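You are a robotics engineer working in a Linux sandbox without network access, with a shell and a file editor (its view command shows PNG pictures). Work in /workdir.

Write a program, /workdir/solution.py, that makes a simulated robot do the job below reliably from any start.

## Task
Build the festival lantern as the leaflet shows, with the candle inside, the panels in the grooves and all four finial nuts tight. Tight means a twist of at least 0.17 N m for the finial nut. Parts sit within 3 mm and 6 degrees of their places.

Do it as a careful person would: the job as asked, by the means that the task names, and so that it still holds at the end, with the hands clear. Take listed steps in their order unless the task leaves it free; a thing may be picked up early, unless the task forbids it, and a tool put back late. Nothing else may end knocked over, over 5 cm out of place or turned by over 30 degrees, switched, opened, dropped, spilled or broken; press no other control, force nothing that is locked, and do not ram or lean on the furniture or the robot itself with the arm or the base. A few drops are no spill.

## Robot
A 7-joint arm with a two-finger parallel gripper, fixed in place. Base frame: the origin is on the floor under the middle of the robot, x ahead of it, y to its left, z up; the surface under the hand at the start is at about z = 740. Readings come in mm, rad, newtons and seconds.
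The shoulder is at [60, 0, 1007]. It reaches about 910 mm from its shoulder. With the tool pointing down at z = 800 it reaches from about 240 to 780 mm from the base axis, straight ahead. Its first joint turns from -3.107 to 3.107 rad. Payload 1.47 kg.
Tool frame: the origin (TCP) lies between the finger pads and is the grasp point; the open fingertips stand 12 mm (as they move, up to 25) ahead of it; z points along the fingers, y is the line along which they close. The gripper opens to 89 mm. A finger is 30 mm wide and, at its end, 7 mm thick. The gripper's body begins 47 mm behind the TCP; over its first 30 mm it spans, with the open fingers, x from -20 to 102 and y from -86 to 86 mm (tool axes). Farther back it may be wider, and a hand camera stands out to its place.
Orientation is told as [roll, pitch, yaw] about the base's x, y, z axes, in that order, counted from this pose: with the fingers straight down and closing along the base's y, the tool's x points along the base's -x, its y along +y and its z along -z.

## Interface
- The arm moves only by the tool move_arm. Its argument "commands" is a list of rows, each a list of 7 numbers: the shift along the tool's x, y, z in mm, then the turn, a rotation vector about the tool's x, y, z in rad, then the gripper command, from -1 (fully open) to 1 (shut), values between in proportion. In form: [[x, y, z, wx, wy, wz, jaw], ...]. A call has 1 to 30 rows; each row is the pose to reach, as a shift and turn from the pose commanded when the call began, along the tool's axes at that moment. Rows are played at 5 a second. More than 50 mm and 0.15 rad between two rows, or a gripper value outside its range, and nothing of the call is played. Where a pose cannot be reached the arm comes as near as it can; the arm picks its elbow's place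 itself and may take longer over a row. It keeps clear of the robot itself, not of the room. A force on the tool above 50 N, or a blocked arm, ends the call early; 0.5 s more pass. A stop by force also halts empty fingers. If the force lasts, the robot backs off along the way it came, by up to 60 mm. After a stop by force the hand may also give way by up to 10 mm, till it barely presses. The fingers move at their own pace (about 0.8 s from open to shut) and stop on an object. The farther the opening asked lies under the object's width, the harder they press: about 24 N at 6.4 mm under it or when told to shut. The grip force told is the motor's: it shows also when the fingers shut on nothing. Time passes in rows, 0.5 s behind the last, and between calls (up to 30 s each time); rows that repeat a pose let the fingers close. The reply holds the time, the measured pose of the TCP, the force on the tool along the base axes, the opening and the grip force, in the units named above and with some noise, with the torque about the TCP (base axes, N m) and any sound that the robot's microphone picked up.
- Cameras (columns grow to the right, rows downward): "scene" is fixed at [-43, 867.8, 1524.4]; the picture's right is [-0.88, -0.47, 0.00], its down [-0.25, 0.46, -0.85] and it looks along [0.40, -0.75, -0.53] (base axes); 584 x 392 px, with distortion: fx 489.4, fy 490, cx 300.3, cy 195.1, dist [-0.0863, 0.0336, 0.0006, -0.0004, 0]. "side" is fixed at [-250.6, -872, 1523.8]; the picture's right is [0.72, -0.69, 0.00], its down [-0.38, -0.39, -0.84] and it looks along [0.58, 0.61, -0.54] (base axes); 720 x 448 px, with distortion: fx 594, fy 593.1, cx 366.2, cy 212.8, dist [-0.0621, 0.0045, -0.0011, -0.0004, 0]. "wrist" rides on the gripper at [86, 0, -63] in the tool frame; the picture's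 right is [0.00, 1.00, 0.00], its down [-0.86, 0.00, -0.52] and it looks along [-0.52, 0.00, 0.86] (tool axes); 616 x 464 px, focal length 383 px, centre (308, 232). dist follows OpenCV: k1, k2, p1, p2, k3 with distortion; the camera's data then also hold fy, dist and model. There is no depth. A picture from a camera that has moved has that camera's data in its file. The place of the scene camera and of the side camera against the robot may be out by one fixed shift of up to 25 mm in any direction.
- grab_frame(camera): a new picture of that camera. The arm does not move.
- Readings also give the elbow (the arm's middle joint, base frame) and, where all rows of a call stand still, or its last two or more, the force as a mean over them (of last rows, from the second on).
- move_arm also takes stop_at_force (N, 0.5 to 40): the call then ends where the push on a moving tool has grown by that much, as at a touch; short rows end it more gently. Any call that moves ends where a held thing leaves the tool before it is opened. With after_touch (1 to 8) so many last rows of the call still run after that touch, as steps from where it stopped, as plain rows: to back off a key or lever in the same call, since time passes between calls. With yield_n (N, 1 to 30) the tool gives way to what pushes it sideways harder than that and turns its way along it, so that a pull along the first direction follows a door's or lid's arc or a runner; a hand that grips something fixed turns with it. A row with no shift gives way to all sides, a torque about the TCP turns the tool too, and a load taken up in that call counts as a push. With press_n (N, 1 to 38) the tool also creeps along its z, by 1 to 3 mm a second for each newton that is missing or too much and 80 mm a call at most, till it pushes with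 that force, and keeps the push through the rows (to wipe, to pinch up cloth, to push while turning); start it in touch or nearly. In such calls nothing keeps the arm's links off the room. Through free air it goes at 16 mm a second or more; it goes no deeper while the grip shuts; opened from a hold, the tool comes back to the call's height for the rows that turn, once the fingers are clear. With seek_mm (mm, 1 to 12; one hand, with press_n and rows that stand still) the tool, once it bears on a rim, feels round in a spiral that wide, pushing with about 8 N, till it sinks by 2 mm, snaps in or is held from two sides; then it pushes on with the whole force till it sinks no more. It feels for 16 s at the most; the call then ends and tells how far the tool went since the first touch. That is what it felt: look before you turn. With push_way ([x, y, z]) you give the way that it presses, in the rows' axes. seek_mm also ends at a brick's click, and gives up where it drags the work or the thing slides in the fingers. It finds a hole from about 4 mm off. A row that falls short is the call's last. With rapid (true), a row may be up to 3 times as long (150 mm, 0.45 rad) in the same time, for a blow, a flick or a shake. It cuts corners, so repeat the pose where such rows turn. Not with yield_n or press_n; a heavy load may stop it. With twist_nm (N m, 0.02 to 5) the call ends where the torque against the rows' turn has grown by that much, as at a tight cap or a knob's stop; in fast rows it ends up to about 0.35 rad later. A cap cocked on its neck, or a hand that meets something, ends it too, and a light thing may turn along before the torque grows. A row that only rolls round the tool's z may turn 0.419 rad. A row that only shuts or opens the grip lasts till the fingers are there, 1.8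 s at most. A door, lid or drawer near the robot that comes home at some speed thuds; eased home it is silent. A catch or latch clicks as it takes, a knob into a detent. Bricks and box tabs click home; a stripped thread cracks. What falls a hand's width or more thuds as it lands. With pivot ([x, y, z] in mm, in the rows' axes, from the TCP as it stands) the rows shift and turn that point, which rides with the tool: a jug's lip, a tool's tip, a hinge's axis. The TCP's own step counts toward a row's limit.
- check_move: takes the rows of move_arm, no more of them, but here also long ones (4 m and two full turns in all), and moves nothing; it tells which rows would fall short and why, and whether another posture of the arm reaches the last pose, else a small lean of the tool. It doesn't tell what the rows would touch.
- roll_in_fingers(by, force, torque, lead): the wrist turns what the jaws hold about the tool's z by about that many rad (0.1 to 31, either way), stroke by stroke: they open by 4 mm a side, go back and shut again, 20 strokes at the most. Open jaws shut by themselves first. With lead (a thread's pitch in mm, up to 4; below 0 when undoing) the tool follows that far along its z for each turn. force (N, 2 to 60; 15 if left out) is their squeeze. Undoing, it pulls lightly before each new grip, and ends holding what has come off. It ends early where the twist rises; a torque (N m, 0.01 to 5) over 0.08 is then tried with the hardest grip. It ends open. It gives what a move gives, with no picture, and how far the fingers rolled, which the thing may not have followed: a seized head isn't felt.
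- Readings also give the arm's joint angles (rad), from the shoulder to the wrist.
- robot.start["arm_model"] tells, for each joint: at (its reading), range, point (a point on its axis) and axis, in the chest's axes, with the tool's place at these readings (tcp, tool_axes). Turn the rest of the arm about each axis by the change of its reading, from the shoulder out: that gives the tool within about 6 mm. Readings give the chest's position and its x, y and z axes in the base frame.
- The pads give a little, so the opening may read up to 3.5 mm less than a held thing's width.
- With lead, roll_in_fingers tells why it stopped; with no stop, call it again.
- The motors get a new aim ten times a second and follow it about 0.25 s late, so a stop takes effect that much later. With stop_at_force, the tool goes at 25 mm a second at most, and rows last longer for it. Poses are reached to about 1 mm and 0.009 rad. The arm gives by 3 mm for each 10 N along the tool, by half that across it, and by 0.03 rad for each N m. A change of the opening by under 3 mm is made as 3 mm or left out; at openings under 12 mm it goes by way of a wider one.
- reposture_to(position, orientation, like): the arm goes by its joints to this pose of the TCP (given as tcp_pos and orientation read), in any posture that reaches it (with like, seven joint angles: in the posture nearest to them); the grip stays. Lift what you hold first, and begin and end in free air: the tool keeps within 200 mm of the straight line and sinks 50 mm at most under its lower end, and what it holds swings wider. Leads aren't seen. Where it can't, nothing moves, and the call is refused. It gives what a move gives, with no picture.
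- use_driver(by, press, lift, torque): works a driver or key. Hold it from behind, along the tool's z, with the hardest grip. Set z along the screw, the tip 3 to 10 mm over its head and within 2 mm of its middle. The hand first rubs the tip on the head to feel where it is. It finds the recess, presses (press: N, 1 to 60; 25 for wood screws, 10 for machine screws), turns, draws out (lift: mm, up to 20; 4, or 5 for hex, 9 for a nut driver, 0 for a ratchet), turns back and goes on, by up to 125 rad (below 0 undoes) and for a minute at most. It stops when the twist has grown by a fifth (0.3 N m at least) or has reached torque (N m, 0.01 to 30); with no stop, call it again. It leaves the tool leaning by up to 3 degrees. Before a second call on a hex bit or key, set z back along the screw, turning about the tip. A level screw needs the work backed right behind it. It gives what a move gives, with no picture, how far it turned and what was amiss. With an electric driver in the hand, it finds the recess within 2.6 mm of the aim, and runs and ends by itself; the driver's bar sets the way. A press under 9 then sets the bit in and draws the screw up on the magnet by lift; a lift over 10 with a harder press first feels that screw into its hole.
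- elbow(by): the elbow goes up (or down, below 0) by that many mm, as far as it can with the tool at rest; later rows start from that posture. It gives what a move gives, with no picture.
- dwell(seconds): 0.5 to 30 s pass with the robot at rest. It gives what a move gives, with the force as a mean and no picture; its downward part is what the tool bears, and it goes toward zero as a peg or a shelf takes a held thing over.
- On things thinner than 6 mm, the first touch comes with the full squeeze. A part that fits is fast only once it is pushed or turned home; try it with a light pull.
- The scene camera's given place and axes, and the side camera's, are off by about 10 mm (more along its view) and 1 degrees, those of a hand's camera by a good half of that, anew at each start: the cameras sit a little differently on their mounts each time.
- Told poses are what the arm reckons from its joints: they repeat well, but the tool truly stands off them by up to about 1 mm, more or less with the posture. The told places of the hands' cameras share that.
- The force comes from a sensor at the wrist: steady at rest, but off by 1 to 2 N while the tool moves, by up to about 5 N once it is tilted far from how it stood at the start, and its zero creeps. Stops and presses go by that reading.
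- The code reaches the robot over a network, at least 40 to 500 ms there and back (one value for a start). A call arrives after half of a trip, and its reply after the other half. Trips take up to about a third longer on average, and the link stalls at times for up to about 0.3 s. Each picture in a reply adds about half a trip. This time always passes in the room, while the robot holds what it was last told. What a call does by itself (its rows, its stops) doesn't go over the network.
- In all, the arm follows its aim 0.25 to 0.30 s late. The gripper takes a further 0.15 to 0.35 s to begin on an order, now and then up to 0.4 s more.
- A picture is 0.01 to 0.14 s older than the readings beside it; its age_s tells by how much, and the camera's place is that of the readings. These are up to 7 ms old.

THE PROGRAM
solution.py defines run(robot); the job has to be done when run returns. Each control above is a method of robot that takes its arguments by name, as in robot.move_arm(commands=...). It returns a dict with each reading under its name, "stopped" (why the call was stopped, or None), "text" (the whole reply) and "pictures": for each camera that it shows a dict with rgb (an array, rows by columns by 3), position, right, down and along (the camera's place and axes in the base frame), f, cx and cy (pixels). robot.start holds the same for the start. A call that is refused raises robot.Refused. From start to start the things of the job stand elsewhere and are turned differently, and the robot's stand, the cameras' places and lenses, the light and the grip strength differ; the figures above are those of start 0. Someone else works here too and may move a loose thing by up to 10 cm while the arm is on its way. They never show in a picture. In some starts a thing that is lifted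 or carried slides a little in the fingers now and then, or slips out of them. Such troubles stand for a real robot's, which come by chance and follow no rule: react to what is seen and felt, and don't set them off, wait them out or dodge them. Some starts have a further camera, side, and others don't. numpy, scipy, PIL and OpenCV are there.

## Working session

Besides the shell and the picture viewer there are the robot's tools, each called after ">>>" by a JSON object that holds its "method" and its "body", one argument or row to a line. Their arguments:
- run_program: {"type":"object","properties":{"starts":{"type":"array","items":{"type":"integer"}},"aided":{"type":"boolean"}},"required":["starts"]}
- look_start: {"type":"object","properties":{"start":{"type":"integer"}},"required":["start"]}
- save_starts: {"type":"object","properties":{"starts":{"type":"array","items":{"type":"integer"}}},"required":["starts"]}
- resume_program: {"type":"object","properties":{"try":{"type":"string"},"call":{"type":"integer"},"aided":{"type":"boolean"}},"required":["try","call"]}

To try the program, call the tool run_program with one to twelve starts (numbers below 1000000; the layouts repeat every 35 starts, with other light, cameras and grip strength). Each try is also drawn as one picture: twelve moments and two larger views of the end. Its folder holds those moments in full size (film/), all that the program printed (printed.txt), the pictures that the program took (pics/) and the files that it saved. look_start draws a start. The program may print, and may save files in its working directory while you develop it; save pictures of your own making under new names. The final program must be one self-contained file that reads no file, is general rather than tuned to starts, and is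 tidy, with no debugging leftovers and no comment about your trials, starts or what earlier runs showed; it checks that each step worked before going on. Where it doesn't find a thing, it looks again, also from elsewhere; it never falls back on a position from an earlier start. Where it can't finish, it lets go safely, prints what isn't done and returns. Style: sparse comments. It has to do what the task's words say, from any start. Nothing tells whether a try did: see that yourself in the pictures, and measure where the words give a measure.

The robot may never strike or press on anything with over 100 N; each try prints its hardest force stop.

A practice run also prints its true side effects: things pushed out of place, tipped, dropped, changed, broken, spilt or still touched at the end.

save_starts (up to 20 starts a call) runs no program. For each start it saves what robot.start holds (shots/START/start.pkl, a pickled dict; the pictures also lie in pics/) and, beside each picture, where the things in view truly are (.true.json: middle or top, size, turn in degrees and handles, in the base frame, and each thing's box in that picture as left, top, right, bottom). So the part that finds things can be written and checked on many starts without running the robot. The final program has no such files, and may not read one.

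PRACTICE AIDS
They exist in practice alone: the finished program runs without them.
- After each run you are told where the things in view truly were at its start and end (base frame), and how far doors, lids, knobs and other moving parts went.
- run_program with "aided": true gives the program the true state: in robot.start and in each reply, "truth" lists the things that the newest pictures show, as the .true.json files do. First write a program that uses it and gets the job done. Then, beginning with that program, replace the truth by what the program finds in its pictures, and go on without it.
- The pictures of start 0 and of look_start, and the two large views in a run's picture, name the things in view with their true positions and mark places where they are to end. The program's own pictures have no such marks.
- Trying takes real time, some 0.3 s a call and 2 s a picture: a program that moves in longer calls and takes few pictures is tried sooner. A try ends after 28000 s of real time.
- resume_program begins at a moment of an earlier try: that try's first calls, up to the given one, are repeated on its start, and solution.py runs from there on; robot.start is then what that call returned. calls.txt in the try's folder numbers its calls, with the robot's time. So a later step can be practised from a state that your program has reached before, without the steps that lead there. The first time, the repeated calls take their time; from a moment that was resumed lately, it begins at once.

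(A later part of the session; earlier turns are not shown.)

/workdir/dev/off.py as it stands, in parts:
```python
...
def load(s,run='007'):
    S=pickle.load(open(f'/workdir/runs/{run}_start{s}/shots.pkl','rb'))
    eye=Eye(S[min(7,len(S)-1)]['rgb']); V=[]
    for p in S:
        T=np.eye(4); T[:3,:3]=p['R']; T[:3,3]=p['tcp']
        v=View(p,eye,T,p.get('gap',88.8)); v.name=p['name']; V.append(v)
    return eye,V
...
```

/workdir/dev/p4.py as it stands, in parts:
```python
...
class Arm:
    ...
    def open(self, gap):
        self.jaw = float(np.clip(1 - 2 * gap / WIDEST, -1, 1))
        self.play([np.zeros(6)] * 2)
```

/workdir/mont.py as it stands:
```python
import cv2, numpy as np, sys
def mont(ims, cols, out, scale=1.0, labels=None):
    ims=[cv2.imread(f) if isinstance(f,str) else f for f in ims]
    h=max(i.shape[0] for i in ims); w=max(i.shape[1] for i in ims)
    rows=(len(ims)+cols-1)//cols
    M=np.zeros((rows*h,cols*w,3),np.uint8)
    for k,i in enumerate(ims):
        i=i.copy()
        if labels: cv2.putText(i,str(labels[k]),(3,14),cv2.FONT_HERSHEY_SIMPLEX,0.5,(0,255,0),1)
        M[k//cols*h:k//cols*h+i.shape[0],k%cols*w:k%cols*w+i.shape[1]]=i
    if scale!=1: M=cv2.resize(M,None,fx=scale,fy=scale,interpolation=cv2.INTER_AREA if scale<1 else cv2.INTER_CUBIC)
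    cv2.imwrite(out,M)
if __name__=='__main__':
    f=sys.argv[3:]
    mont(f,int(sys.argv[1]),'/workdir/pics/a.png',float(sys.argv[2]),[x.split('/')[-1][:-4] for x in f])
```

```bash
cd /workdir && ls dev runs && cat dev/build.py dev/off.py dev/p1.py dev/p2.py
```

```text
dev:
__pycache__
build.py
c6.npy
cal.pkl
lib0.py
off.py
p1.py
p2.py
p3.py
p4.py
vis0.py
x1.py

runs:
003_start1
004_start0
005_start0
006_start0
007_start1
007_start13
007_start19
007_start2
007_start23
007_start25
007_start3
007_start33
007_start34
007_start4
007_start6
007_start8
008_start0
import sys,os
parts=[f'/workdir/dev/{p}.py' for p in ('p1','p2','p3','p4','p5','p6') if os.path.exists(f'/workdir/dev/{p}.py')]
s=''.join(open(p).read() for p in parts)
for extra in sys.argv[1:]: s+='\n\n'+open(f'/workdir/dev/{extra}.py').read()
open('/workdir/solution.py','w').write(s); compile(s,'solution.py','exec')
import sys, pickle, json, os
sys.path.insert(0,'/workdir'); sys.path.insert(0,'/workdir/dev')
from mont import mont
for _p in ('p1','p2','p3','p4','p5','p6'):
    if os.path.exists(f'/workdir/dev/{_p}.py'): exec(compile(open(f'/workdir/dev/{_p}.py').read(),f'/workdir/dev/{_p}.py','exec'))
np.set_printoptions(precision=2,suppress=True,linewidth=170)
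DS=(1,2,3,4,6,8,13,19,23,25,33,34)
def load(s,run='007'):
    S=pickle.load(open(f'/workdir/runs/{run}_start{s}/shots.pkl','rb'))
    eye=Eye(S[min(7,len(S)-1)]['rgb']); V=[]
    for p in S:
        T=np.eye(4); T[:3,:3]=p['R']; T[:3,3]=p['tcp']
        v=View(p,eye,T,p.get('gap',88.8)); v.name=p['name']; V.append(v)
    return eye,V
def truth(s,name):
    out=[]
    for x in json.load(open(f'/workdir/shots/{s%35}/pics/000_scene.true.json'))['things']:
        if x['name']==name: out.append(flat(x['centre'][0],x['centre'][1],x['foot_top_z'][0],np.radians(x['yaw'])))
    return out
def overlay(v,shape,T,hidden=(),scale=3,reach=2.5,pad=15,im=None):
    X,N,F,W=edge_points(v,shape,T,hidden,reach)
    uv=v.project(apply(T,X)); allp=v.project(apply(T,np.vstack([c for c,m in shape if m])))
    x0,y0=np.maximum(allp.min(0)-pad,0).astype(int); x1,y1=np.minimum(allp.max(0)+pad,[v.w,v.h]).astype(int)
    im=cv2.resize((v.rgb if im is None else im)[y0:y1,x0:x1,::-1],None,fx=scale,fy=scale,interpolation=cv2.INTER_CUBIC)
    e=misfit(v,T,(X,N,F,W))
    for u,w,r in zip(uv,W,e):
        cv2.circle(im,tuple(((u-[x0,y0]+.5)*scale*16-8).astype(int)),12,(0,255,0) if w>0.3 and abs(r)<1.2 else (255,0,255),-1,cv2.LINE_AA,4)
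    return im
"""Builds the festival lantern: candle, four posts, four panels, roof, four finial nuts.

Lengths are in mm, angles in rad, poses are 4 x 4 matrices. Parts are found with the hand's
camera by fitting their outlines; each is seated by feel and then checked.
"""
import itertools

import cv2
import numpy as np
from scipy.optimize import least_squares
from scipy.spatial.transform import Rotation

TABLE = 740.0
SHOULDER = np.array([60.0, 0.0, 1007.0])
UP = np.array([0.0, 0.0, 1.0])
QUARTER = np.pi / 2


# ---------------------------------------------------------------- geometry

def pose(p=(0, 0, 0), w=(0, 0, 0)):
    T = np.eye(4)
    T[:3, :3] = cv2.Rodrigues(np.array(w, float))[0]
    T[:3, 3] = p
    return T


def flat(x, y, z, yaw=0.0):
    return pose((x, y, z), (0, 0, yaw))


def inv(T):
    out = np.eye(4)
    out[:3, :3] = T[:3, :3].T
    out[:3, 3] = -T[:3, :3].T @ T[:3, 3]
    return out


def apply(T, X):
    return np.asarray(X, float) @ T[:3, :3].T + T[:3, 3]


def nudged(T, shift=(0, 0, 0), turn=(0, 0, 0)):
    """T shifted, and turned about its own origin, both along the outer frame's axes."""
    out = pose(T[:3, 3] + shift, turn)
    out[:3, :3] = out[:3, :3] @ T[:3, :3]
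    return out


def rotvec(T):
    return Rotation.from_matrix(T[:3, :3]).as_rotvec()


def yaw_of(T):
    return np.arctan2(T[1, 0], T[0, 0])


def tilt_of(T):
    return np.arccos(np.clip(T[2, 2], -1, 1))


def wrap(a, period=2 * np.pi):
    return (a + period / 2) % period - period / 2


def apart(A, B):
    return np.linalg.norm(A[:2, 3] - B[:2, 3])


def azimuth(p):
    return np.arctan2(p[1] - SHOULDER[1], p[0] - SHOULDER[0])


def radius(p):
    return np.hypot(p[0] - SHOULDER[0], p[1] - SHOULDER[1])


def downward(p, heading):
    """Tool pose with the fingers straight down and the camera side toward `heading`."""
    return flat(*p, heading) @ np.diag([1.0, -1, -1, 1])


def leaned(T, angle):
    """T turned so that its fingers point farther away from the robot."""
    az = azimuth(T[:3, 3])
    return nudged(T, turn=angle * np.array([np.sin(az), -np.cos(az), 0]))


def box(x0, x1, y0, y1, z0, z1):
    return np.array(list(itertools.product((x0, x1), (y0, y1), (z0, z1))), float)


def lathe(*rings, at=(0, 0), n=24):
    """Corners of a round body; each ring is (radius, height)."""
    a = np.arange(n) * 2 * np.pi / n
    return np.vstack([np.c_[at[0] + r * np.cos(a), at[1] + r * np.sin(a), np.full(n, z)] for r, z in rings])


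# ---------------------------------------------------------------- pictures

class Eye:
    """The hand's camera: the correction of its told pose, and the table's colour as it shows it."""

    def __init__(self, rgb):
        self.fix = np.eye(4)
        self.grey = table_colour(rgb)


def table_colour(rgb):
    px = rgb[:320:4, ::4].reshape(-1, 3).astype(float)
    top = px.max(1)
    plain = px[(top - px.min(1) < 0.28 * top) & (top > 80)]
    if len(plain) < 200:
        return None
    cool = plain[:, 2] / plain[:, 0]
    return np.median(plain[cool >= np.median(cool)], 0)


class View:
    def __init__(self, pic, eye, tool, gap):
        self.eye, self.tool, self.gap = eye, tool, gap
        self.f, self.centre = pic["f"], np.array([pic["cx"], pic["cy"]]) - 0.5
        axes = np.array([pic["right"], pic["down"], pic["along"]]).T
        self.told = pose(pic["position"], Rotation.from_matrix(axes).as_rotvec())
        here = table_colour(pic["rgb"])
        gain = 1.0 if here is None else np.clip(here.mean() / eye.grey.mean(), 0.75, 1.3)
        self.rgb = pic["rgb"]
        self.white = (eye.grey * gain).astype(np.float32)
        self.h, self.w = self.rgb.shape[:2]
        self.maps = {}

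    @property
    def pose(self):
        return self.told @ self.eye.fix

    def project(self, X, camera=None):
        Y = apply(inv(self.pose if camera is None else camera), X)
        return Y[..., :2] / np.maximum(Y[..., 2:], 1.0) * self.f + self.centre

    def rays(self, uv):
        d = (np.asarray(uv, float) - self.centre) / self.f
        return np.concatenate([d, np.ones_like(d[..., :1])], -1) @ self.pose[:3, :3].T

    def on_level(self, uv, z):
        d, o = self.rays(uv), self.pose[:3, 3]
        return o + d * (z - o[2]) / np.minimum(d[..., 2:], -1e-3)

    def map(self, name):
        """How much each pixel looks like a material: about 1 on it, 0 on the table."""
        if name not in self.maps:
            r, g, b = cv2.split(cv2.GaussianBlur(self.rgb.astype(np.float32), (0, 0), 0.6) / self.white)
            light = (r + g + b) / 3
            if name == "brass":
                m = 1.6 * (g - b) / (g + b + 0.2)
            elif name == "trim":
                m = 1.3 * (g - b)
            elif name == "red":
                m = 2.2 * (r - g) / (r + g + 0.2)
            elif name == "cream":
                m = np.minimum(10 * (g - b) / (g + b + 0.2), 1) + np.clip(light - 1.1, 0, 0.5)
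            elif name == "wood":
                m = np.clip(np.minimum(self.map("brass") / 0.25, (0.7 - self.map("brass")) / 0.2), 0, 1)
                m *= np.clip((0.7 - self.map("red")) / 0.25, 0, 1)
            elif name == "nut":
                m = np.clip((self.map("brass") - 0.45) / 0.3, 0, 1) * np.clip((g - 0.2) / 0.2, 0, 1)
            elif name == "wax":
                m = np.clip((light - 1.05) / 0.2, 0, 1) * np.clip(self.map("brass") / 0.08, 0, 1)
            elif name == "dark":
                m = 1.4 * (1 - g)
            elif name == "hole":
                m = 2 * (1 - r)
            else:
                m = light
            self.maps[name] = m
        return self.maps[name]

    def sample(self, image, uv, border=np.nan):
        uv = uv.astype(np.float32)
        return cv2.remap(image, uv[..., 0], uv[..., 1], cv2.INTER_LINEAR,
                         borderMode=cv2.BORDER_CONSTANT, borderValue=(border,) * 3)

    def paint(self, polygons, grow=0):
        mask = np.zeros((self.h, self.w), np.uint8)
        for uv in polygons:
            hull = cv2.convexHull(np.clip(uv * 16, -2e5, 2e5).round().astype(np.int32))
            cv2.fillConvexPoly(mask, hull, 1, shift=4)
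        return cv2.dilate(mask, np.ones((2 * grow + 1,) * 2, np.uint8)) if grow else mask

    def blind(self):
        """Pixels that the fingers cover."""
        if "blind" not in self.maps:
            self.maps["blind"] = self.paint([self.project(apply(self.tool, p)) for p in fingers(self.gap)], 4)
        return self.maps["blind"]


def fingertip(gap):
    return np.interp(gap, [0, 4, 13, 24, 36, 44, 55, 66.7, 78, 88.8],
                     [24.2, 24.6, 24.9, 25.0, 24.3, 23.5, 21.7, 19.2, 16.0, 12.0])


def fingers(gap):
    y, z = gap / 2, fingertip(gap)
    one = np.vstack([box(-15, 15, y, y + 7, z, z), box(-17, 17, y, y + 24, z - 60, z - 60)])
    return [one, one * [1, -1, 1]]


def edge_points(view, shape, T, hidden, reach, spacing=3.0):
    """Outline points of a shape (own frame), their normals, and where the picture has that edge."""
    uvs = [view.project(apply(T, corners)) for corners, _ in shape]
    covered = view.blind() | view.paint([view.project(X) for X in hidden], 2)
    steps = np.arange(-reach - 1.5, reach + 1.51, 0.5)
    out = []
    for material in sorted({m for _, m in shape if m}):
        X, N = [], []
        for (corners, m), uv in zip(shape, uvs):
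            if m != material or np.abs(uv).max() > 5000:
                continue
            ring = cv2.convexHull(uv.astype(np.float32), returnPoints=False)[:, 0]
            ring = np.r_[ring, ring[0]]
            d = np.diff(uv[ring], axis=0)
            along = np.r_[0, np.cumsum(np.linalg.norm(d, axis=1) + 1e-9)]
            n = max(3, int(along[-1] / spacing))
            s = (np.arange(n) + 0.5) * along[-1] / n
            k = np.searchsorted(along, s) - 1
            length = (along[k + 1] - along[k])[:, None]
            t = (s - along[k])[:, None] / length
            X.append(corners[ring[k]] * (1 - t) + corners[ring[k + 1]] * t)
            N.append(d[k, ::-1] * [1, -1] / length)
        if not X:
            continue
        X, N = np.vstack(X), np.vstack(N)
        uv = view.project(apply(T, X))
        solid = view.paint([u for (_, m), u in zip(shape, uvs) if m == material])
        other = view.paint([u for (_, m), u in zip(shape, uvs) if not m], 1)
        free = view.sample(solid, (uv + 2 * N)[None], 1)[0] == 0
        free &= view.sample(covered | other, uv[None], 1)[0] == 0
        if not free.any():
            continue
        X, N, uv = X[free], N[free], uv[free]
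        line = uv[:, None] + steps[:, None] * N[:, None]
        side = N[:, None, ::-1] * [1, -1]
        profile = sum(view.sample(view.map(material), line + k * side) for k in (-1, 0, 1)) / 3
        seen = np.isfinite(profile).all(1)
        X, N, uv, profile = X[seen], N[seen], uv[seen], profile[seen]
        drop, at = profile[:, :-4] - profile[:, 4:], steps[2:-2]
        k = 1 + np.argmax((drop * (1 - 0.4 * (at / reach) ** 2))[:, 1:-1], 1)
        a, b, c = (drop[np.arange(len(k)), k + j] for j in (-1, 0, 1))
        offset = at[k] + 0.25 * np.clip((c - a) / np.maximum(2 * b - a - c, 1e-6), -2, 2)
        weight = np.clip((b - 0.06) / 0.14, 0, 1) * (b >= np.maximum(a, c) - 0.01)
        out.append((X, N, uv + offset[:, None] * N, weight))
    if not out:
        return np.zeros((0, 3)), np.zeros((0, 2)), np.zeros((0, 2)), np.zeros(0)
    return tuple(np.concatenate(part) for part in zip(*out))


def misfit(view, T, edges, camera=None):
    X, N, found, _ = edges
    return ((found - view.project(apply(T, X), camera)) * N).sum(1)


ON_TABLE = (30, 30, 0, 0, 0, 0.3)
ROUND = (30, 30, 0, 0, 0, 0)


def fit(views, shape, T, leeway=ON_TABLE, hidden=(), reaches=(8, 4, 2.5)):
    """Moves a shape onto the pictures' edges. Gives its pose, the share of outline that fits, and its count."""
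    leeway = np.array(leeway, float)
    free = leeway > 0
    x = np.zeros(free.sum() + 1)

    def placed(x):
        d = np.zeros(6)
        d[free] = x[:-1] * leeway[free]
        return nudged(T, d[:3], d[3:])

    for reach in reaches:
        edges = [edge_points(v, shape, placed(x), hidden, reach) for v in views]
        weight = np.concatenate([e[3] for e in edges])
        if weight.sum() < 8:
            return T, 0.0, 0

        def errors(x):
            P = placed(x)
            return np.concatenate([misfit(v, P, e) for v, e in zip(views, edges)]) - x[-1]

        x = robust_solve(errors, x, weight, np.r_[np.ones(len(x) - 1), 4.0], reach / 4)
    good = (np.abs(errors(x)) < 1.2) & (weight > 0.3)
    return placed(x), good.mean(), int(good.sum())


def robust_solve(errors, x, weight, prior, scale):
    """Least squares that discounts errors beyond `scale`, with a pull of each unknown toward zero."""
    for _ in range(2):
        e = errors(x)
        J = np.stack([(errors(x + step) - e) / 1e-4 for step in np.eye(len(x)) * 1e-4], 1)
        dx = np.zeros(len(x))
        for widen in (4, 2, 1, 1, 1, 1):
            w = weight / (1 + ((e + J @ dx) / (scale * widen)) ** 2)
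            dx = -np.linalg.solve(J.T @ (J * w[:, None]) + np.diag(prior ** 2), J.T @ (w * e) + prior ** 2 * x)
        x = x + dx
    return x
```

```bash
cd /workdir && cat dev/p3.py dev/p4.py dev/x1.py
```

```text
# ---------------------------------------------------------------- the parts
# A shape is a list of convex bodies with their material; a body without one only hides others.
# Each part's origin is the middle of its underside.

ROD_AT, ROD_TOP = 48.0, 141.0
POST_HALF, POST_HEIGHT = 9.75, 100.0
PANEL_HALF, PANEL_HEIGHT = 41.5, 94.0
BOARD = 12.0
CORNERS = [flat(0, 0, 0, k * QUARTER) @ flat(ROD_AT, ROD_AT, 0) for k in range(4)]


def ring_piece(k):
    a = (k + np.array([0, 0.5, 1])) * np.pi / 8
    return np.array([[r * np.cos(b), r * np.sin(b), z] for b in a for r, z in ((20.1, 26), (20.1, 28.8), (23.9, 28.5))])


RODS = [(apply(C, lathe((2.7, 20), (2.9, ROD_TOP), n=8)), None) for C in CORNERS]
SOCKETS = [(apply(C @ flat(0, 0, 0, k * QUARTER), box(-13.7, 13.7, 10.65, 13.7, 25.8, 26.2)), "trim")
           for C in CORNERS for k in range(4)]
BASE = SOCKETS + [(ring_piece(k), "trim") for k in range(16)] + RODS
CANDLE = [(lathe((19, 0), (19, 50)), "cream"), (lathe((4, 50), (4, 68), n=8), None)]
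ROOF_PLATE = [(box(-69, 69, -69, 69, 0, 5.5), "red"), (lathe((12, 20), (12, 55), n=12), None)]
ROOF = ROOF_PLATE + [(apply(C, lathe((3.2, 5.5))), "hole") for C in CORNERS]
POST_TOP = [(lathe((3, POST_HEIGHT)), "hole")]
POST = [(box(-POST_HALF, POST_HALF, -POST_HALF, POST_HALF, 0, POST_HEIGHT), "dark")]
PANEL = [(box(-PANEL_HALF, PANEL_HALF, -1.5, 1.5, 0, PANEL_HEIGHT), "red")]
NUT = [(lathe((7, 0), (7, 4)), "brass"), (lathe((12, 4), (12, 14.5)), "brass"),
       (lathe((8.7, 14.5), (7, 18.5), (4, 22), (1.2, 24), n=16), "brass")]
POST_SEATS = [flat(x, y, BOARD) for x in (-35, 35) for y in (-35, 35)]
PANEL_SEATS = [flat(0, y, BOARD) for y in (-75, -25, 25, 75)]


def slab(hx, hy, T=np.eye(4)):
    return apply(T, box(-hx, hx, -hy, hy, 0, 0))


# What each thing looks like from above: layers of (material, height, outlines), and the turn after which it repeats.
PLANS = {
    "base": ([("trim", 27, [c for c, m in BASE if m])], QUARTER),
    "roof": ([("red", 6, [slab(69, 69)])], QUARTER),
    "candle": ([("wax", 48, [lathe((19, 0))])], None),
    "nut": ([("nut", 14, [lathe((12, 0))])], None),
    "post rack": ([("wood", BOARD, [slab(60, 60)]), ("dark", 110, [slab(10, 10, S) for S in POST_SEATS])], QUARTER),
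    "panel rack": ([("wood", BOARD, [slab(50, 95)]), ("red", 103, [slab(41, 4, S) for S in PANEL_SEATS])], np.pi),
    "nut board": ([("wood", BOARD, [slab(25, 100)])], np.pi),
}


def plan_view(views, material, z, xs, ys):
    """The views' mean of a material on the level z; nan where none of them sees."""
    grid = np.stack([*np.meshgrid(xs, ys), np.full((len(ys), len(xs)), z)], -1)
    total, count = np.zeros(grid.shape[:2], np.float32), np.zeros(grid.shape[:2], np.float32)
    for v in views:
        image = np.where(v.blind() > 0, np.float32(np.nan), np.clip(v.map(material), 0, 1))
        level = v.sample(image, v.project(grid))
        total += np.nan_to_num(level)
        count += np.isfinite(level)
    return np.where(count > 0, total / np.maximum(count, 1), np.float32(np.nan))


def stencil(outlines, yaw, n, res, margin):
    inside = np.zeros((2 * n + 1, 2 * n + 1), np.uint8)
    for corners in outlines:
        uv = (apply(flat(0, 0, 0, yaw), corners)[:, :2] / res + n) * 16
        cv2.fillConvexPoly(inside, cv2.convexHull(uv.round().astype(np.int32)), 1, shift=4)
    around = cv2.dilate(inside, cv2.getStructuringElement(cv2.MORPH_ELLIPSE, (2 * margin + 1,) * 2)) - inside
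    return (inside / inside.sum() - around / around.sum()).astype(np.float32)


def spot(views, plan, count=1, near=None, within=150, res=3.0):
    """The likeliest places of a thing on the table, best first, as (score, pose)."""
    layers, period = plan
    if near is None:
        xs, ys = np.arange(-250, 1050, res), np.arange(-900, 1000, res)
    else:
        xs, ys = (np.arange(c - within, c + within, res) for c in near[:2, 3])
    size = max(np.linalg.norm(c[:, :2], axis=1).max() for _, _, outlines in layers for c in outlines)
    margin = max(2, round(8 / res))
    n = int(size / res) + margin + 2
    maps = [np.nan_to_num(plan_view(views, m, TABLE + z, xs, ys), nan=0.2) for m, z, _ in layers]
    yaws = [0.0] if period is None else np.arange(0, period, np.clip(2 * res / size, 0.04, 0.15))
    best, turn = np.full(maps[0].shape, -1.0), np.zeros(maps[0].shape)
    for yaw in yaws:
        score = sum(cv2.filter2D(m, -1, stencil(layer[2], yaw, n, res, margin), borderType=cv2.BORDER_REPLICATE)
                    for m, layer in zip(maps, layers)) / len(layers)
        turn[score > best] = yaw
        best = np.maximum(best, score)
    X, Y = np.meshgrid(xs, ys)
    found = []
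    for _ in range(count):
        k = np.unravel_index(np.argmax(best), best.shape)
        found.append((best[k], flat(X[k], Y[k], TABLE, turn[k])))
        best[np.hypot(X - X[k], Y - Y[k]) < min(1.5 * size, 60)] = -1
    return found


def calibrate(eye, views, base):
    """Corrects the camera's place on the hand so that all views agree on the lantern's base."""
    scale = np.array([6, 6, 6, 0.012, 0.012, 0.012, 30, 30, 0.3])
    x = np.r_[eye.fix[:3, 3] / 6, rotvec(eye.fix) / 0.012, np.zeros(4)]

    def unpack(x):
        d = x[:9] * scale
        return pose(d[:3], d[3:6]), nudged(base, (d[6], d[7], 0), (0, 0, d[8]))

    def solve(x, edges, scale):
        def errors(x):
            fix, T = unpack(x)
            return np.concatenate([misfit(v, T, e, v.told @ fix) for v, e in zip(views, edges)]) - x[-1]
        weight = np.concatenate([e[3] for e in edges])
        x = robust_solve(errors, x, weight, np.ones(10), scale)
        return x, np.mean((np.abs(errors(x)) < 1.2) & (weight > 0.3))

    own = []
    for v in views:
        guess = spot([v], PLANS["base"], near=base, within=110, res=2.0)[0][1]
        T, share, _ = fit([v], BASE, guess, (10, 10, 10, 0.015, 0.015, 0.1), reaches=(5, 4, 2.5))
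        own.append(T @ flat(0, 0, 0, -round((yaw_of(T) - yaw_of(base)) / QUARTER) * QUARTER)
                   if share > 0.6 and apart(T, base) < 35 else None)
    views, own = [v for v, T in zip(views, own) if T is not None], [T for T in own if T is not None]
    if len(views) < 3:
        return base, 0.0
    edges = [edge_points(v, BASE, T, (), 2.5) for v, T in zip(views, own)]
    for spread in (30, 5, 1.5):
        x, share = solve(x, edges, spread)
    for _ in range(2):
        eye.fix, T = unpack(x)
        x, share = solve(x, [edge_points(v, BASE, T, (), 2.5) for v in views], 0.6)
    eye.fix, T = unpack(x)
    for v in views:
        v.maps.pop("blind", None)
    return T, share


# ---------------------------------------------------------------- the arm

HOME_AXES = np.diag([-1.0, 1.0, -1.0])
CAMERA_AT, CAMERA_LOOKS = np.array([87.0, 0, -63.5]), np.array([-0.517, 0, 0.856])
WIDEST = 88.8


class Setback(Exception):
    """A step did not work out; the message says how."""


class Chain:
    """The arm's kinematics, with the elbow kept up."""

    def __init__(self, start):
        model, chest = start["arm_model"], np.array(start["chest position"])
        self.at, self.range = np.array(model["at"]), np.array(model["range"])
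        self.points = np.array(model["point"]) + chest
        self.axes = np.array(model["axis"]) / np.linalg.norm(model["axis"], axis=1)[:, None]
        self.tool = pose(model["tcp"] + chest, Rotation.from_matrix(np.array(model["tool_axes"]).T).as_rotvec())

    def forward(self, q):
        T, points, axes = np.eye(4), np.zeros((7, 3)), np.zeros((7, 3))
        for i, R in enumerate(Rotation.from_rotvec(self.axes * (q - self.at)[:, None]).as_matrix()):
            points[i], axes[i] = apply(T, self.points[i]), T[:3, :3] @ self.axes[i]
            T[:3, 3] += T[:3, :3] @ (self.points[i] - R @ self.points[i])
            T[:3, :3] = T[:3, :3] @ R
        return T @ self.tool, points, axes

    def joints(self, T):
        """Joint angles for a tool pose, well inside their ranges, or None."""
        flange = T[:3, 3] - 247 * T[:3, 2]
        if np.linalg.norm(flange - SHOULDER) > 722:
            return None
        az = azimuth(flange)
        q, free = np.array([az, 0, 0, 1.8, 0, 1.3, wrap(az - yaw_of(T))]), [0, 1, 3, 4, 5, 6]
        for _ in range(25):
            now, points, axes = self.forward(q)
            e = np.r_[T[:3, 3] - now[:3, 3], 300 * cv2.Rodrigues(T[:3, :3] @ now[:3, :3].T)[0][:, 0]]
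            if np.abs(e).max() < 0.2:
                q[6] = wrap(q[6])
                inside = np.all(q > self.range[:, 0] + 0.12) and np.all(q < self.range[:, 1] - 0.12)
                return q if inside and q[3] > 0.68 and abs(q[4]) < 1.6 and q[5] > 0.12 else None
            J = np.vstack([np.cross(axes, now[:3, 3] - points).T, 300 * axes.T])[:, free]
            step = np.linalg.solve(J.T @ J + 25 * np.eye(6), J.T @ e)
            q[free] += step * min(1, 0.5 / np.abs(step).max())
        return None


def hand_boxes(gap):
    """The hand as boxes in the tool frame, mirrored in y: rows of x0, x1, y0, y1, z0, z1."""
    y, tip = gap / 2, fingertip(gap)
    return np.array([[-15, 15, y, y + 7, tip - 16, tip], [-15, 15, y, y + 13, tip - 45, tip - 16],
                     [-17, 17, y, y + 24, -60, tip - 42], [-12, 12, 0, 60 + 0.3 * gap, -105, -47],
                     [-28, 28, 0, 54, -110, -47], [-40, 40, 0, 54, -260, -110], [-60, -35, 0, 22, -155, -98],
                     [68, 106, 0, 18, -85, -46], [35, 80, 0, 8, -125, -70]], float)


def distance_to_boxes(points, boxes):
    if not len(points):
        return np.inf
    P = np.c_[points[:, 0], np.abs(points[:, 1]), points[:, 2]][:, None]
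    out = np.maximum(boxes[:, 0::2] - P, P - boxes[:, 1::2])
    return np.where(out.max(2) > 0, np.linalg.norm(np.maximum(out, 0), axis=2), out.max(2)).min()


def between(A, B, t):
    return A @ pose(t * (inv(A) @ B)[:3, 3], t * rotvec(inv(A) @ B))


class Arm:
    def __init__(self, robot):
        self.robot, self.chain, self.jaw = robot, Chain(robot.start), -1.0
        self.read(robot.start)

    def read(self, reply):
        self.reply = reply
        self.T = np.eye(4)
        self.T[:3, :3] = Rotation.from_euler("xyz", reply["orientation"]).as_matrix() @ HOME_AXES
        self.T[:3, 3] = reply["tcp_pos"]
        self.q, self.gap = np.array(reply["joint angles"]), reply["finger_gap"]
        self.force = np.array(reply.get("mean force", reply["wrist_force"]))
        return reply["stopped"]

    @property
    def p(self):
        return self.T[:3, 3]

    def play(self, steps, **options):
        rows = [[*map(float, s), float(self.jaw)] for s in steps]
        return self.read(self.robot.move_arm(commands=rows, **options))

    def line(self, T, step=40.0, rest=0, **options):
        """Straight to T, `step` mm a row, then `rest` still rows. Gives the reason if it was stopped."""
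        while True:
            D = inv(self.T) @ T
            move = np.r_[D[:3, 3], rotvec(D)]
            n = int(max(np.linalg.norm(move[:3]) / step, np.linalg.norm(move[3:]) / 0.12)) + 1
            shares = [min(k / n, 1) for k in range(1, n + rest + 1)]
            stopped = self.play([move * s for s in shares[:30]], **options)
            if stopped or n <= 30:
                return stopped

    def shift(self, by, **options):
        return self.line(nudged(self.T, by), **options)

    def swing(self, T):
        angles = Rotation.from_matrix(T[:3, :3] @ HOME_AXES).as_euler("xyz")
        return self.read(self.robot.reposture_to(position=T[:3, 3].tolist(), orientation=angles.tolist(),
                                                 like=self.chain.joints(T).tolist()))

    def rest(self):
        return self.play([np.zeros(6)] * 2)

    def open(self, gap):
        self.jaw = float(np.clip(1 - 2 * gap / WIDEST, -1, 1))
        self.play([np.zeros(6)] * 2)
import pickle
np.set_printoptions(precision=2,suppress=True,linewidth=170)
def run(robot):
    A=Arm(robot); eye=Eye(robot.start['pictures']['wrist']['rgb']); SH=[]
    def look(name):
        pic=robot.grab_frame(camera='wrist')['pictures']['wrist']; v=View(pic,eye,A.T.copy(),A.gap)
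        SH.append(dict(pic,tcp=A.p.copy(),R=A.T[:3,:3].copy(),name=name,gap=A.gap)); pickle.dump(SH,open('shots.pkl','wb')); return v
    def go(T):
        if A.p[2]<1010: A.shift((0,0,1015-A.p[2]))
        U=T.copy(); U[2,3]=max(1015,T[2,3]); A.swing(U); A.line(T,rest=2)
    def st(s): print('   ',s,A.p,A.force,A.gap,A.reply['finger_force'],A.reply['stopped'],A.reply.get('sound',''))
    tr=lambda n:[flat(*x['centre'][:2],x['foot_top_z'][0],np.radians(x['yaw'])) for x in robot.start['truth'] if x['name']==n]
    B=tr('lantern base')[0]; V=[]
    for dh in (-2.4,-0.8,0.8,2.4):
        go(downward(B[:3,3]+[0,0,215],azimuth(B[:3,3])+dh)); V.append(look('base'))
    for da in (-0.35,0.35):
        a=azimuth(B[:3,3])+da; T=leaned(downward([60+520*np.cos(a),520*np.sin(a),1180],a),0.54); go(T); V.append(look('survey'))
    B,share=calibrate(eye,V,B); print(B[:3,3],np.degrees(yaw_of(B)),share,eye.fix[:3,3])
    yb=yaw_of(B); h=azimuth(B[:3,3]); hb=h+wrap(yb-h,QUARTER)
    C=tr('electric candle')[0]; A.open(60); go(downward(C[:3,3]+[0,0,130],0)); v=look('candle'); C,q,n=fit([v],CANDLE,C,ROUND); print('candle',C[:3,3],q,n)
    A.line(downward(C[:3,3]+[0,0,50],0),step=15); A.open(32); st('grip')
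    go(downward(B[:3,3]+[0,0,215],hb)); look('candle_held'); st('hover')
    A.line(downward(B[:3,3]+[0,0,90],hb),step=25,rest=1); A.line(downward(B[:3,3]+[0,0,55],hb),step=2,stop_at_force=4); st('down'); print(A.reply['text'])
    A.open(52); 
    for k,P in enumerate(tr('grooved post')):
        A.shift((0,0,100)); A.open(38)
        tg=B@CORNERS[k]@flat(0,0,0,np.pi)
        j=min(range(4),key=lambda j:max(abs(wrap(yaw_of(P)+j*QUARTER-azimuth(P[:3,3]))),abs(wrap(yaw_of(tg)+j*QUARTER-h))))
        G=downward([0,0,100],j*QUARTER)
        go(nudged(P@G,(0,0,70))); v=look('post'); P,q,n=fit([v],POST_TOP,P,ROUND); print('post',P[:3,3],q,n)
        A.line(P@G,step=15,rest=1); A.open(10); st('grip'); A.shift((0,0,30),step=6); st('lift')
        off=[(0,0),(1.0,0),(0,2.0),(2.5,-2.5)][k]
        T=nudged(tg@G,(*off,141+8)); go(T); look('post_held'); st('hover')
        s=A.line(nudged(T,(0,0,-30)),step=2,stop_at_force=4); st('enter')
        if s:
            A.play([np.zeros(6)]*3,press_n=8,seek_mm=5); st('seek'); print(A.reply['text'].split('time_s')[0])
        if A.p[2]<741+141+96:
            A.line(downward([*A.p[:2],740+100+32],yaw_of(T)),step=5,stop_at_force=8); st('slide')
            A.shift((0,0,-22),step=2,stop_at_force=6); st('seat')
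        A.open(34); A.shift((0,0,70),step=15,rest=1); look('post_in')
```

View /workdir/start0/pics/000_scene.png

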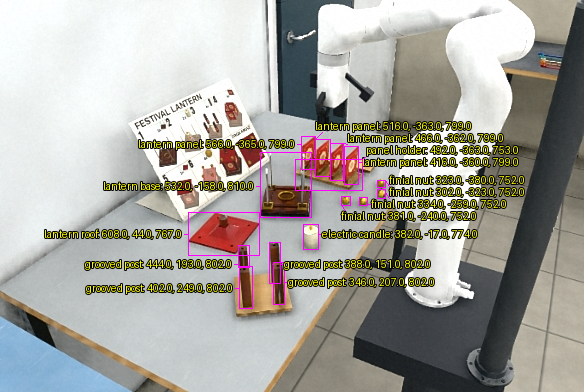

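```bash
cd /workdir && cat runs/008_start0/printed.txt | head -80; ls runs/008_start0 runs/008_start0/pics | head -60; python3 -c "
import json
d=json.load(open('shots/0/pics/000_scene.true.json'))
print(d.keys())
for t in d['things']: print(t)
"
```

```text
[ 531.82 -158.31  740.  ] -64.82999627426302 0.9523615635179153 [1.79 1.3  4.96]
candle [383.87 -17.53 740.  ] 0.6666666666666666 74
    grip [383.7 -17.  789.9] [0.05 0.04 0.07] 37.5 18.2 None 
    hover [ 532.  -158.9  955.4] [ 0.19 -0.27 -0.38] 37.5 18.4 None 
    down [ 532.4 -158.9  819.6] [ 0.1 -0.1  0.5] 37.5 18.4 stopped in row 8: the force on the tool changed by as much as was asked; the commanded pose now lies on the row's line, as far along as the tool got 
time_s: 60.6
tcp_pos: [532.4, -158.9, 819.6]
orientation: [0.005, -0.002, -2.703]
wrist_force: [0.1, -0.1, 0.5]
wrist_torque: [-0.01, 0.01, 0.01]
finger_gap: 37.5
finger_force: 18.4
joint angles: [-0.276, 0.3, -0.049, 2.117, 0.014, 0.723, -0.77]
elbow: [190.9, -40.0, 1270.9]
joints allow a turn about the tool's z of: [4.538, -2.443]
chest position: [0.2, -0.1, 1007.0]
chest axes: [[1.0, 0.0, 0.0], [0.0, 1.0, 0.0], [0.0, 0.0, 1.0]]
stopped in row 8: the force on the tool changed by as much as was asked; the commanded pose now lies on the row's line, as far along as the tool got
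post [402.39 248.38 752.  ] 1.0 14
    grip [402.9 247.7 852.4] [0.18 0.18 0.27] 20.0 24.0 None 
    lift [402.4 247.5 882.2] [-0.1 -0.1 -0.3] 20.0 23.6 None 
    hover [ 595.9 -181.3  989.3] [ 0.17 -0.12 -0.79] 20.0 24.1 None 
    enter [ 595.3 -181.2  959.3] [ 0.3  0.1 -0.2] 20.0 23.4 None 
    slide [ 595.  -181.   872.2] [-1.3  2.8  0.9] 20.0 24.6 None 
    seat [ 595.3 -180.9  863.3] [0.2 1.  0.2] 20.0 23.7 stopped in row 7: the force on the tool changed by as much as was asked; the commanded pose now lies on the row's line, as far along as the tool got 
post [444.03 192.48 752.  ] 1.0 14
    grip [443.9 192.9 852.8] [ 0.25 -0.02  0.14] 20.0 23.6 None 
    lift [443.8 192.9 883. ] [ 0.2 -0.3 -0.6] 20.0 24.1 None 
    hover [555.5 -94.4 988.8] [ 0.55  0.   -0.69] 20.0 23.9 None 
    enter [555.6 -94.2 958.9] [0.  0.5 0.1] 20.0 24.0 None 
    slide [555.6 -94.4 872.2] [-2.9 -1.   0.8] 20.0 23.7 None 
    seat [555.4 -94.5 862.6] [-0.3  0.2  0.7] 20.0 24.1 stopped in row 8: the force on the tool changed by as much as was asked; the commanded pose now lies on the row's line, as far along as the tool got 
post [345.94 206.38 752.  ] 1.0 14
    grip [345.8 206.  852.2] [-0.21 -0.36  0.19] 20.0 23.8 None 
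    lift [345.9 205.9 882.1] [ 0.1 -0.2 -0.5] 20.0 23.8 None 
    hover [ 467.8 -132.3  989.6] [ 0.46  0.14 -0.11] 20.0 24.3 None 
    enter [ 468.2 -134.1  958.7] [-1.1  0.3  0.2] 20.0 24.4 None 
    slide [ 468.2 -134.2  872.3] [-0.1  0.2 -0.2] 20.0 23.7 None 
    seat [ 468.1 -134.3  865.2] [ 0.3 -0.1 -0.3] 20.0 23.5 stopped in row 5: the force on the tool changed by as much as was asked; the commanded pose now lies on the row's line, as far along as the tool got 
post [387.65 150.41 752.  ] 1.0 14
    grip [388.1 150.1 852.8] [0.27 0.19 0.06] 20.0 23.6 None 
    lift [387.3 150.  882.5] [ 0.2  0.  -0.4] 20.0 23.9 None 
    hover [ 511.  -224.2  988.9] [ 0.18 -0.21 -0.44] 20.0 24.0 None 
    enter [ 510.9 -224.3  981.6] [ 0.2 -0.1  0.4] 20.0 23.7 stopped in row 7: the force on the tool changed by as much as was asked; the commanded pose now lies on the row's line, as far along as the tool got 
    seek [ 509.2 -230.2  979.2] [-0.05 -0.04  7.58] 20.0 24.1 None 

runs/008_start0:
calls.txt
film
film.png
pics
printed.txt
shots.pkl
solution.py

runs/008_start0/pics:
000_scene.json
000_scene.png
000_side.json
000_side.png
000_wrist.json
000_wrist.png
003_wrist.json
003_wrist.png
008_wrist.json
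008_wrist.png
013_wrist.json
013_wrist.png
018_wrist.json
018_wrist.png
023_wrist.json
023_wrist.png
027_wrist.json
027_wrist.png
032_wrist.json
032_wrist.png
040_wrist.json
040_wrist.png
052_wrist.json
052_wrist.png
061_wrist.json
061_wrist.png
069_wrist.json
069_wrist.png
076_wrist.json
076_wrist.png
085_wrist.json
085_wrist.png
092_wrist.json
092_wrist.png
099_wrist.json
099_wrist.png
107_wrist.json
107_wrist.png
115_wrist.json
115_wrist.png
121_wrist.json
121_wrist.png
129_wrist.json
129_wrist.png
135_wrist.json
135_wrist.png
dict_keys(['time_s', 'things'])
{'name': 'lantern base', 'centre': [532.0, -158.0, 810.0], 'size': [138.0, 138.0, 141.0], 'yaw': -65.0, 'tilt': 0, 'foot_top_z': [740.0, 881.0], 'box': [260, 152, 311, 217]}
{'name': 'electric candle', 'centre': [382.0, -17.0, 774.0], 'size': [38.0, 38.0, 68.0], 'yaw': -77.0, 'tilt': 0, 'foot_top_z': [740.0, 808.0], 'box': [303, 224, 318, 249]}
{'name': 'lantern roof', 'centre': [608.0, 44.0, 767.0], 'size': [138.0, 138.0, 55.0], 'yaw': 6.0, 'tilt': 0, 'foot_top_z': [740.0, 795.0], 'box': [188, 212, 259, 255]}
{'name': 'grooved post', 'centre': [402.0, 249.0, 802.0], 'size': [20.0, 20.0, 100.0], 'yaw': -53.0, 'tilt': 0, 'foot_top_z': [752.0, 852.0], 'box': [239, 266, 252, 308]}
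{'name': 'grooved post', 'centre': [444.0, 193.0, 802.0], 'size': [20.0, 20.0, 100.0], 'yaw': 37.0, 'tilt': 0, 'foot_top_z': [752.0, 852.0], 'box': [238, 245, 249, 267]}
{'name': 'grooved post', 'centre': [346.0, 207.0, 802.0], 'size': [20.0, 20.0, 100.0], 'yaw': 127.0, 'tilt': 0, 'foot_top_z': [752.0, 852.0], 'box': [273, 262, 284, 304]}
{'name': 'grooved post', 'centre': [388.0, 151.0, 802.0], 'size': [20.0, 20.0, 100.0], 'yaw': -143.0, 'tilt': 0, 'foot_top_z': [752.0, 852.0], 'box': [269, 242, 280, 283]}
{'name': 'lantern panel', 'centre': [416.0, -360.0, 799.0], 'size': [83.0, 3.0, 94.0], 'yaw': -92.0, 'tilt': 1, 'foot_top_z': [752.0, 846.0], 'box': [344, 146, 358, 184]}
{'name': 'lantern panel', 'centre': [466.0, -362.0, 799.0], 'size': [83.0, 3.0, 94.0], 'yaw': -92.0, 'tilt': 1, 'foot_top_z': [752.0, 846.0], 'box': [330, 143, 343, 180]}
{'name': 'lantern panel', 'centre': [516.0, -363.0, 799.0], 'size': [83.0, 3.0, 94.0], 'yaw': -92.0, 'tilt': 1, 'foot_top_z': [752.0, 846.0], 'box': [315, 139, 330, 176]}
{'name': 'lantern panel', 'centre': [566.0, -365.0, 799.0], 'size': [83.0, 3.0, 94.0], 'yaw': -92.0, 'tilt': 1, 'foot_top_z': [752.0, 846.0], 'box': [301, 136, 315, 169]}
{'name': 'finial nut', 'centre': [381.0, -240.0, 752.0], 'size': [24.0, 24.0, 24.0], 'yaw': -67.0, 'tilt': 0, 'foot_top_z': [740.0, 764.0], 'box': [341, 196, 350, 205]}
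{'name': 'finial nut', 'centre': [302.0, -323.0, 752.0], 'size': [24.0, 24.0, 24.0], 'yaw': 16.0, 'tilt': 0, 'foot_top_z': [740.0, 764.0], 'box': [377, 189, 385, 198]}
{'name': 'finial nut', 'centre': [323.0, -380.0, 752.0], 'size': [24.0, 24.0, 24.0], 'yaw': 130.0, 'tilt': 0, 'foot_top_z': [740.0, 764.0], 'box': [377, 180, 385, 187]}
{'name': 'finial nut', 'centre': [334.0, -259.0, 752.0], 'size': [24.0, 24.0, 24.0], 'yaw': 106.0, 'tilt': 0, 'foot_top_z': [740.0, 764.0], 'box': [359, 197, 367, 205]}
{'name': 'panel holder', 'centre': [492.0, -363.0, 753.0], 'size': [100.0, 190.0, 26.0], 'yaw': -92.0, 'tilt': 0, 'foot_top_z': [740.0, 766.0], 'box': [295, 159, 362, 190]}
```

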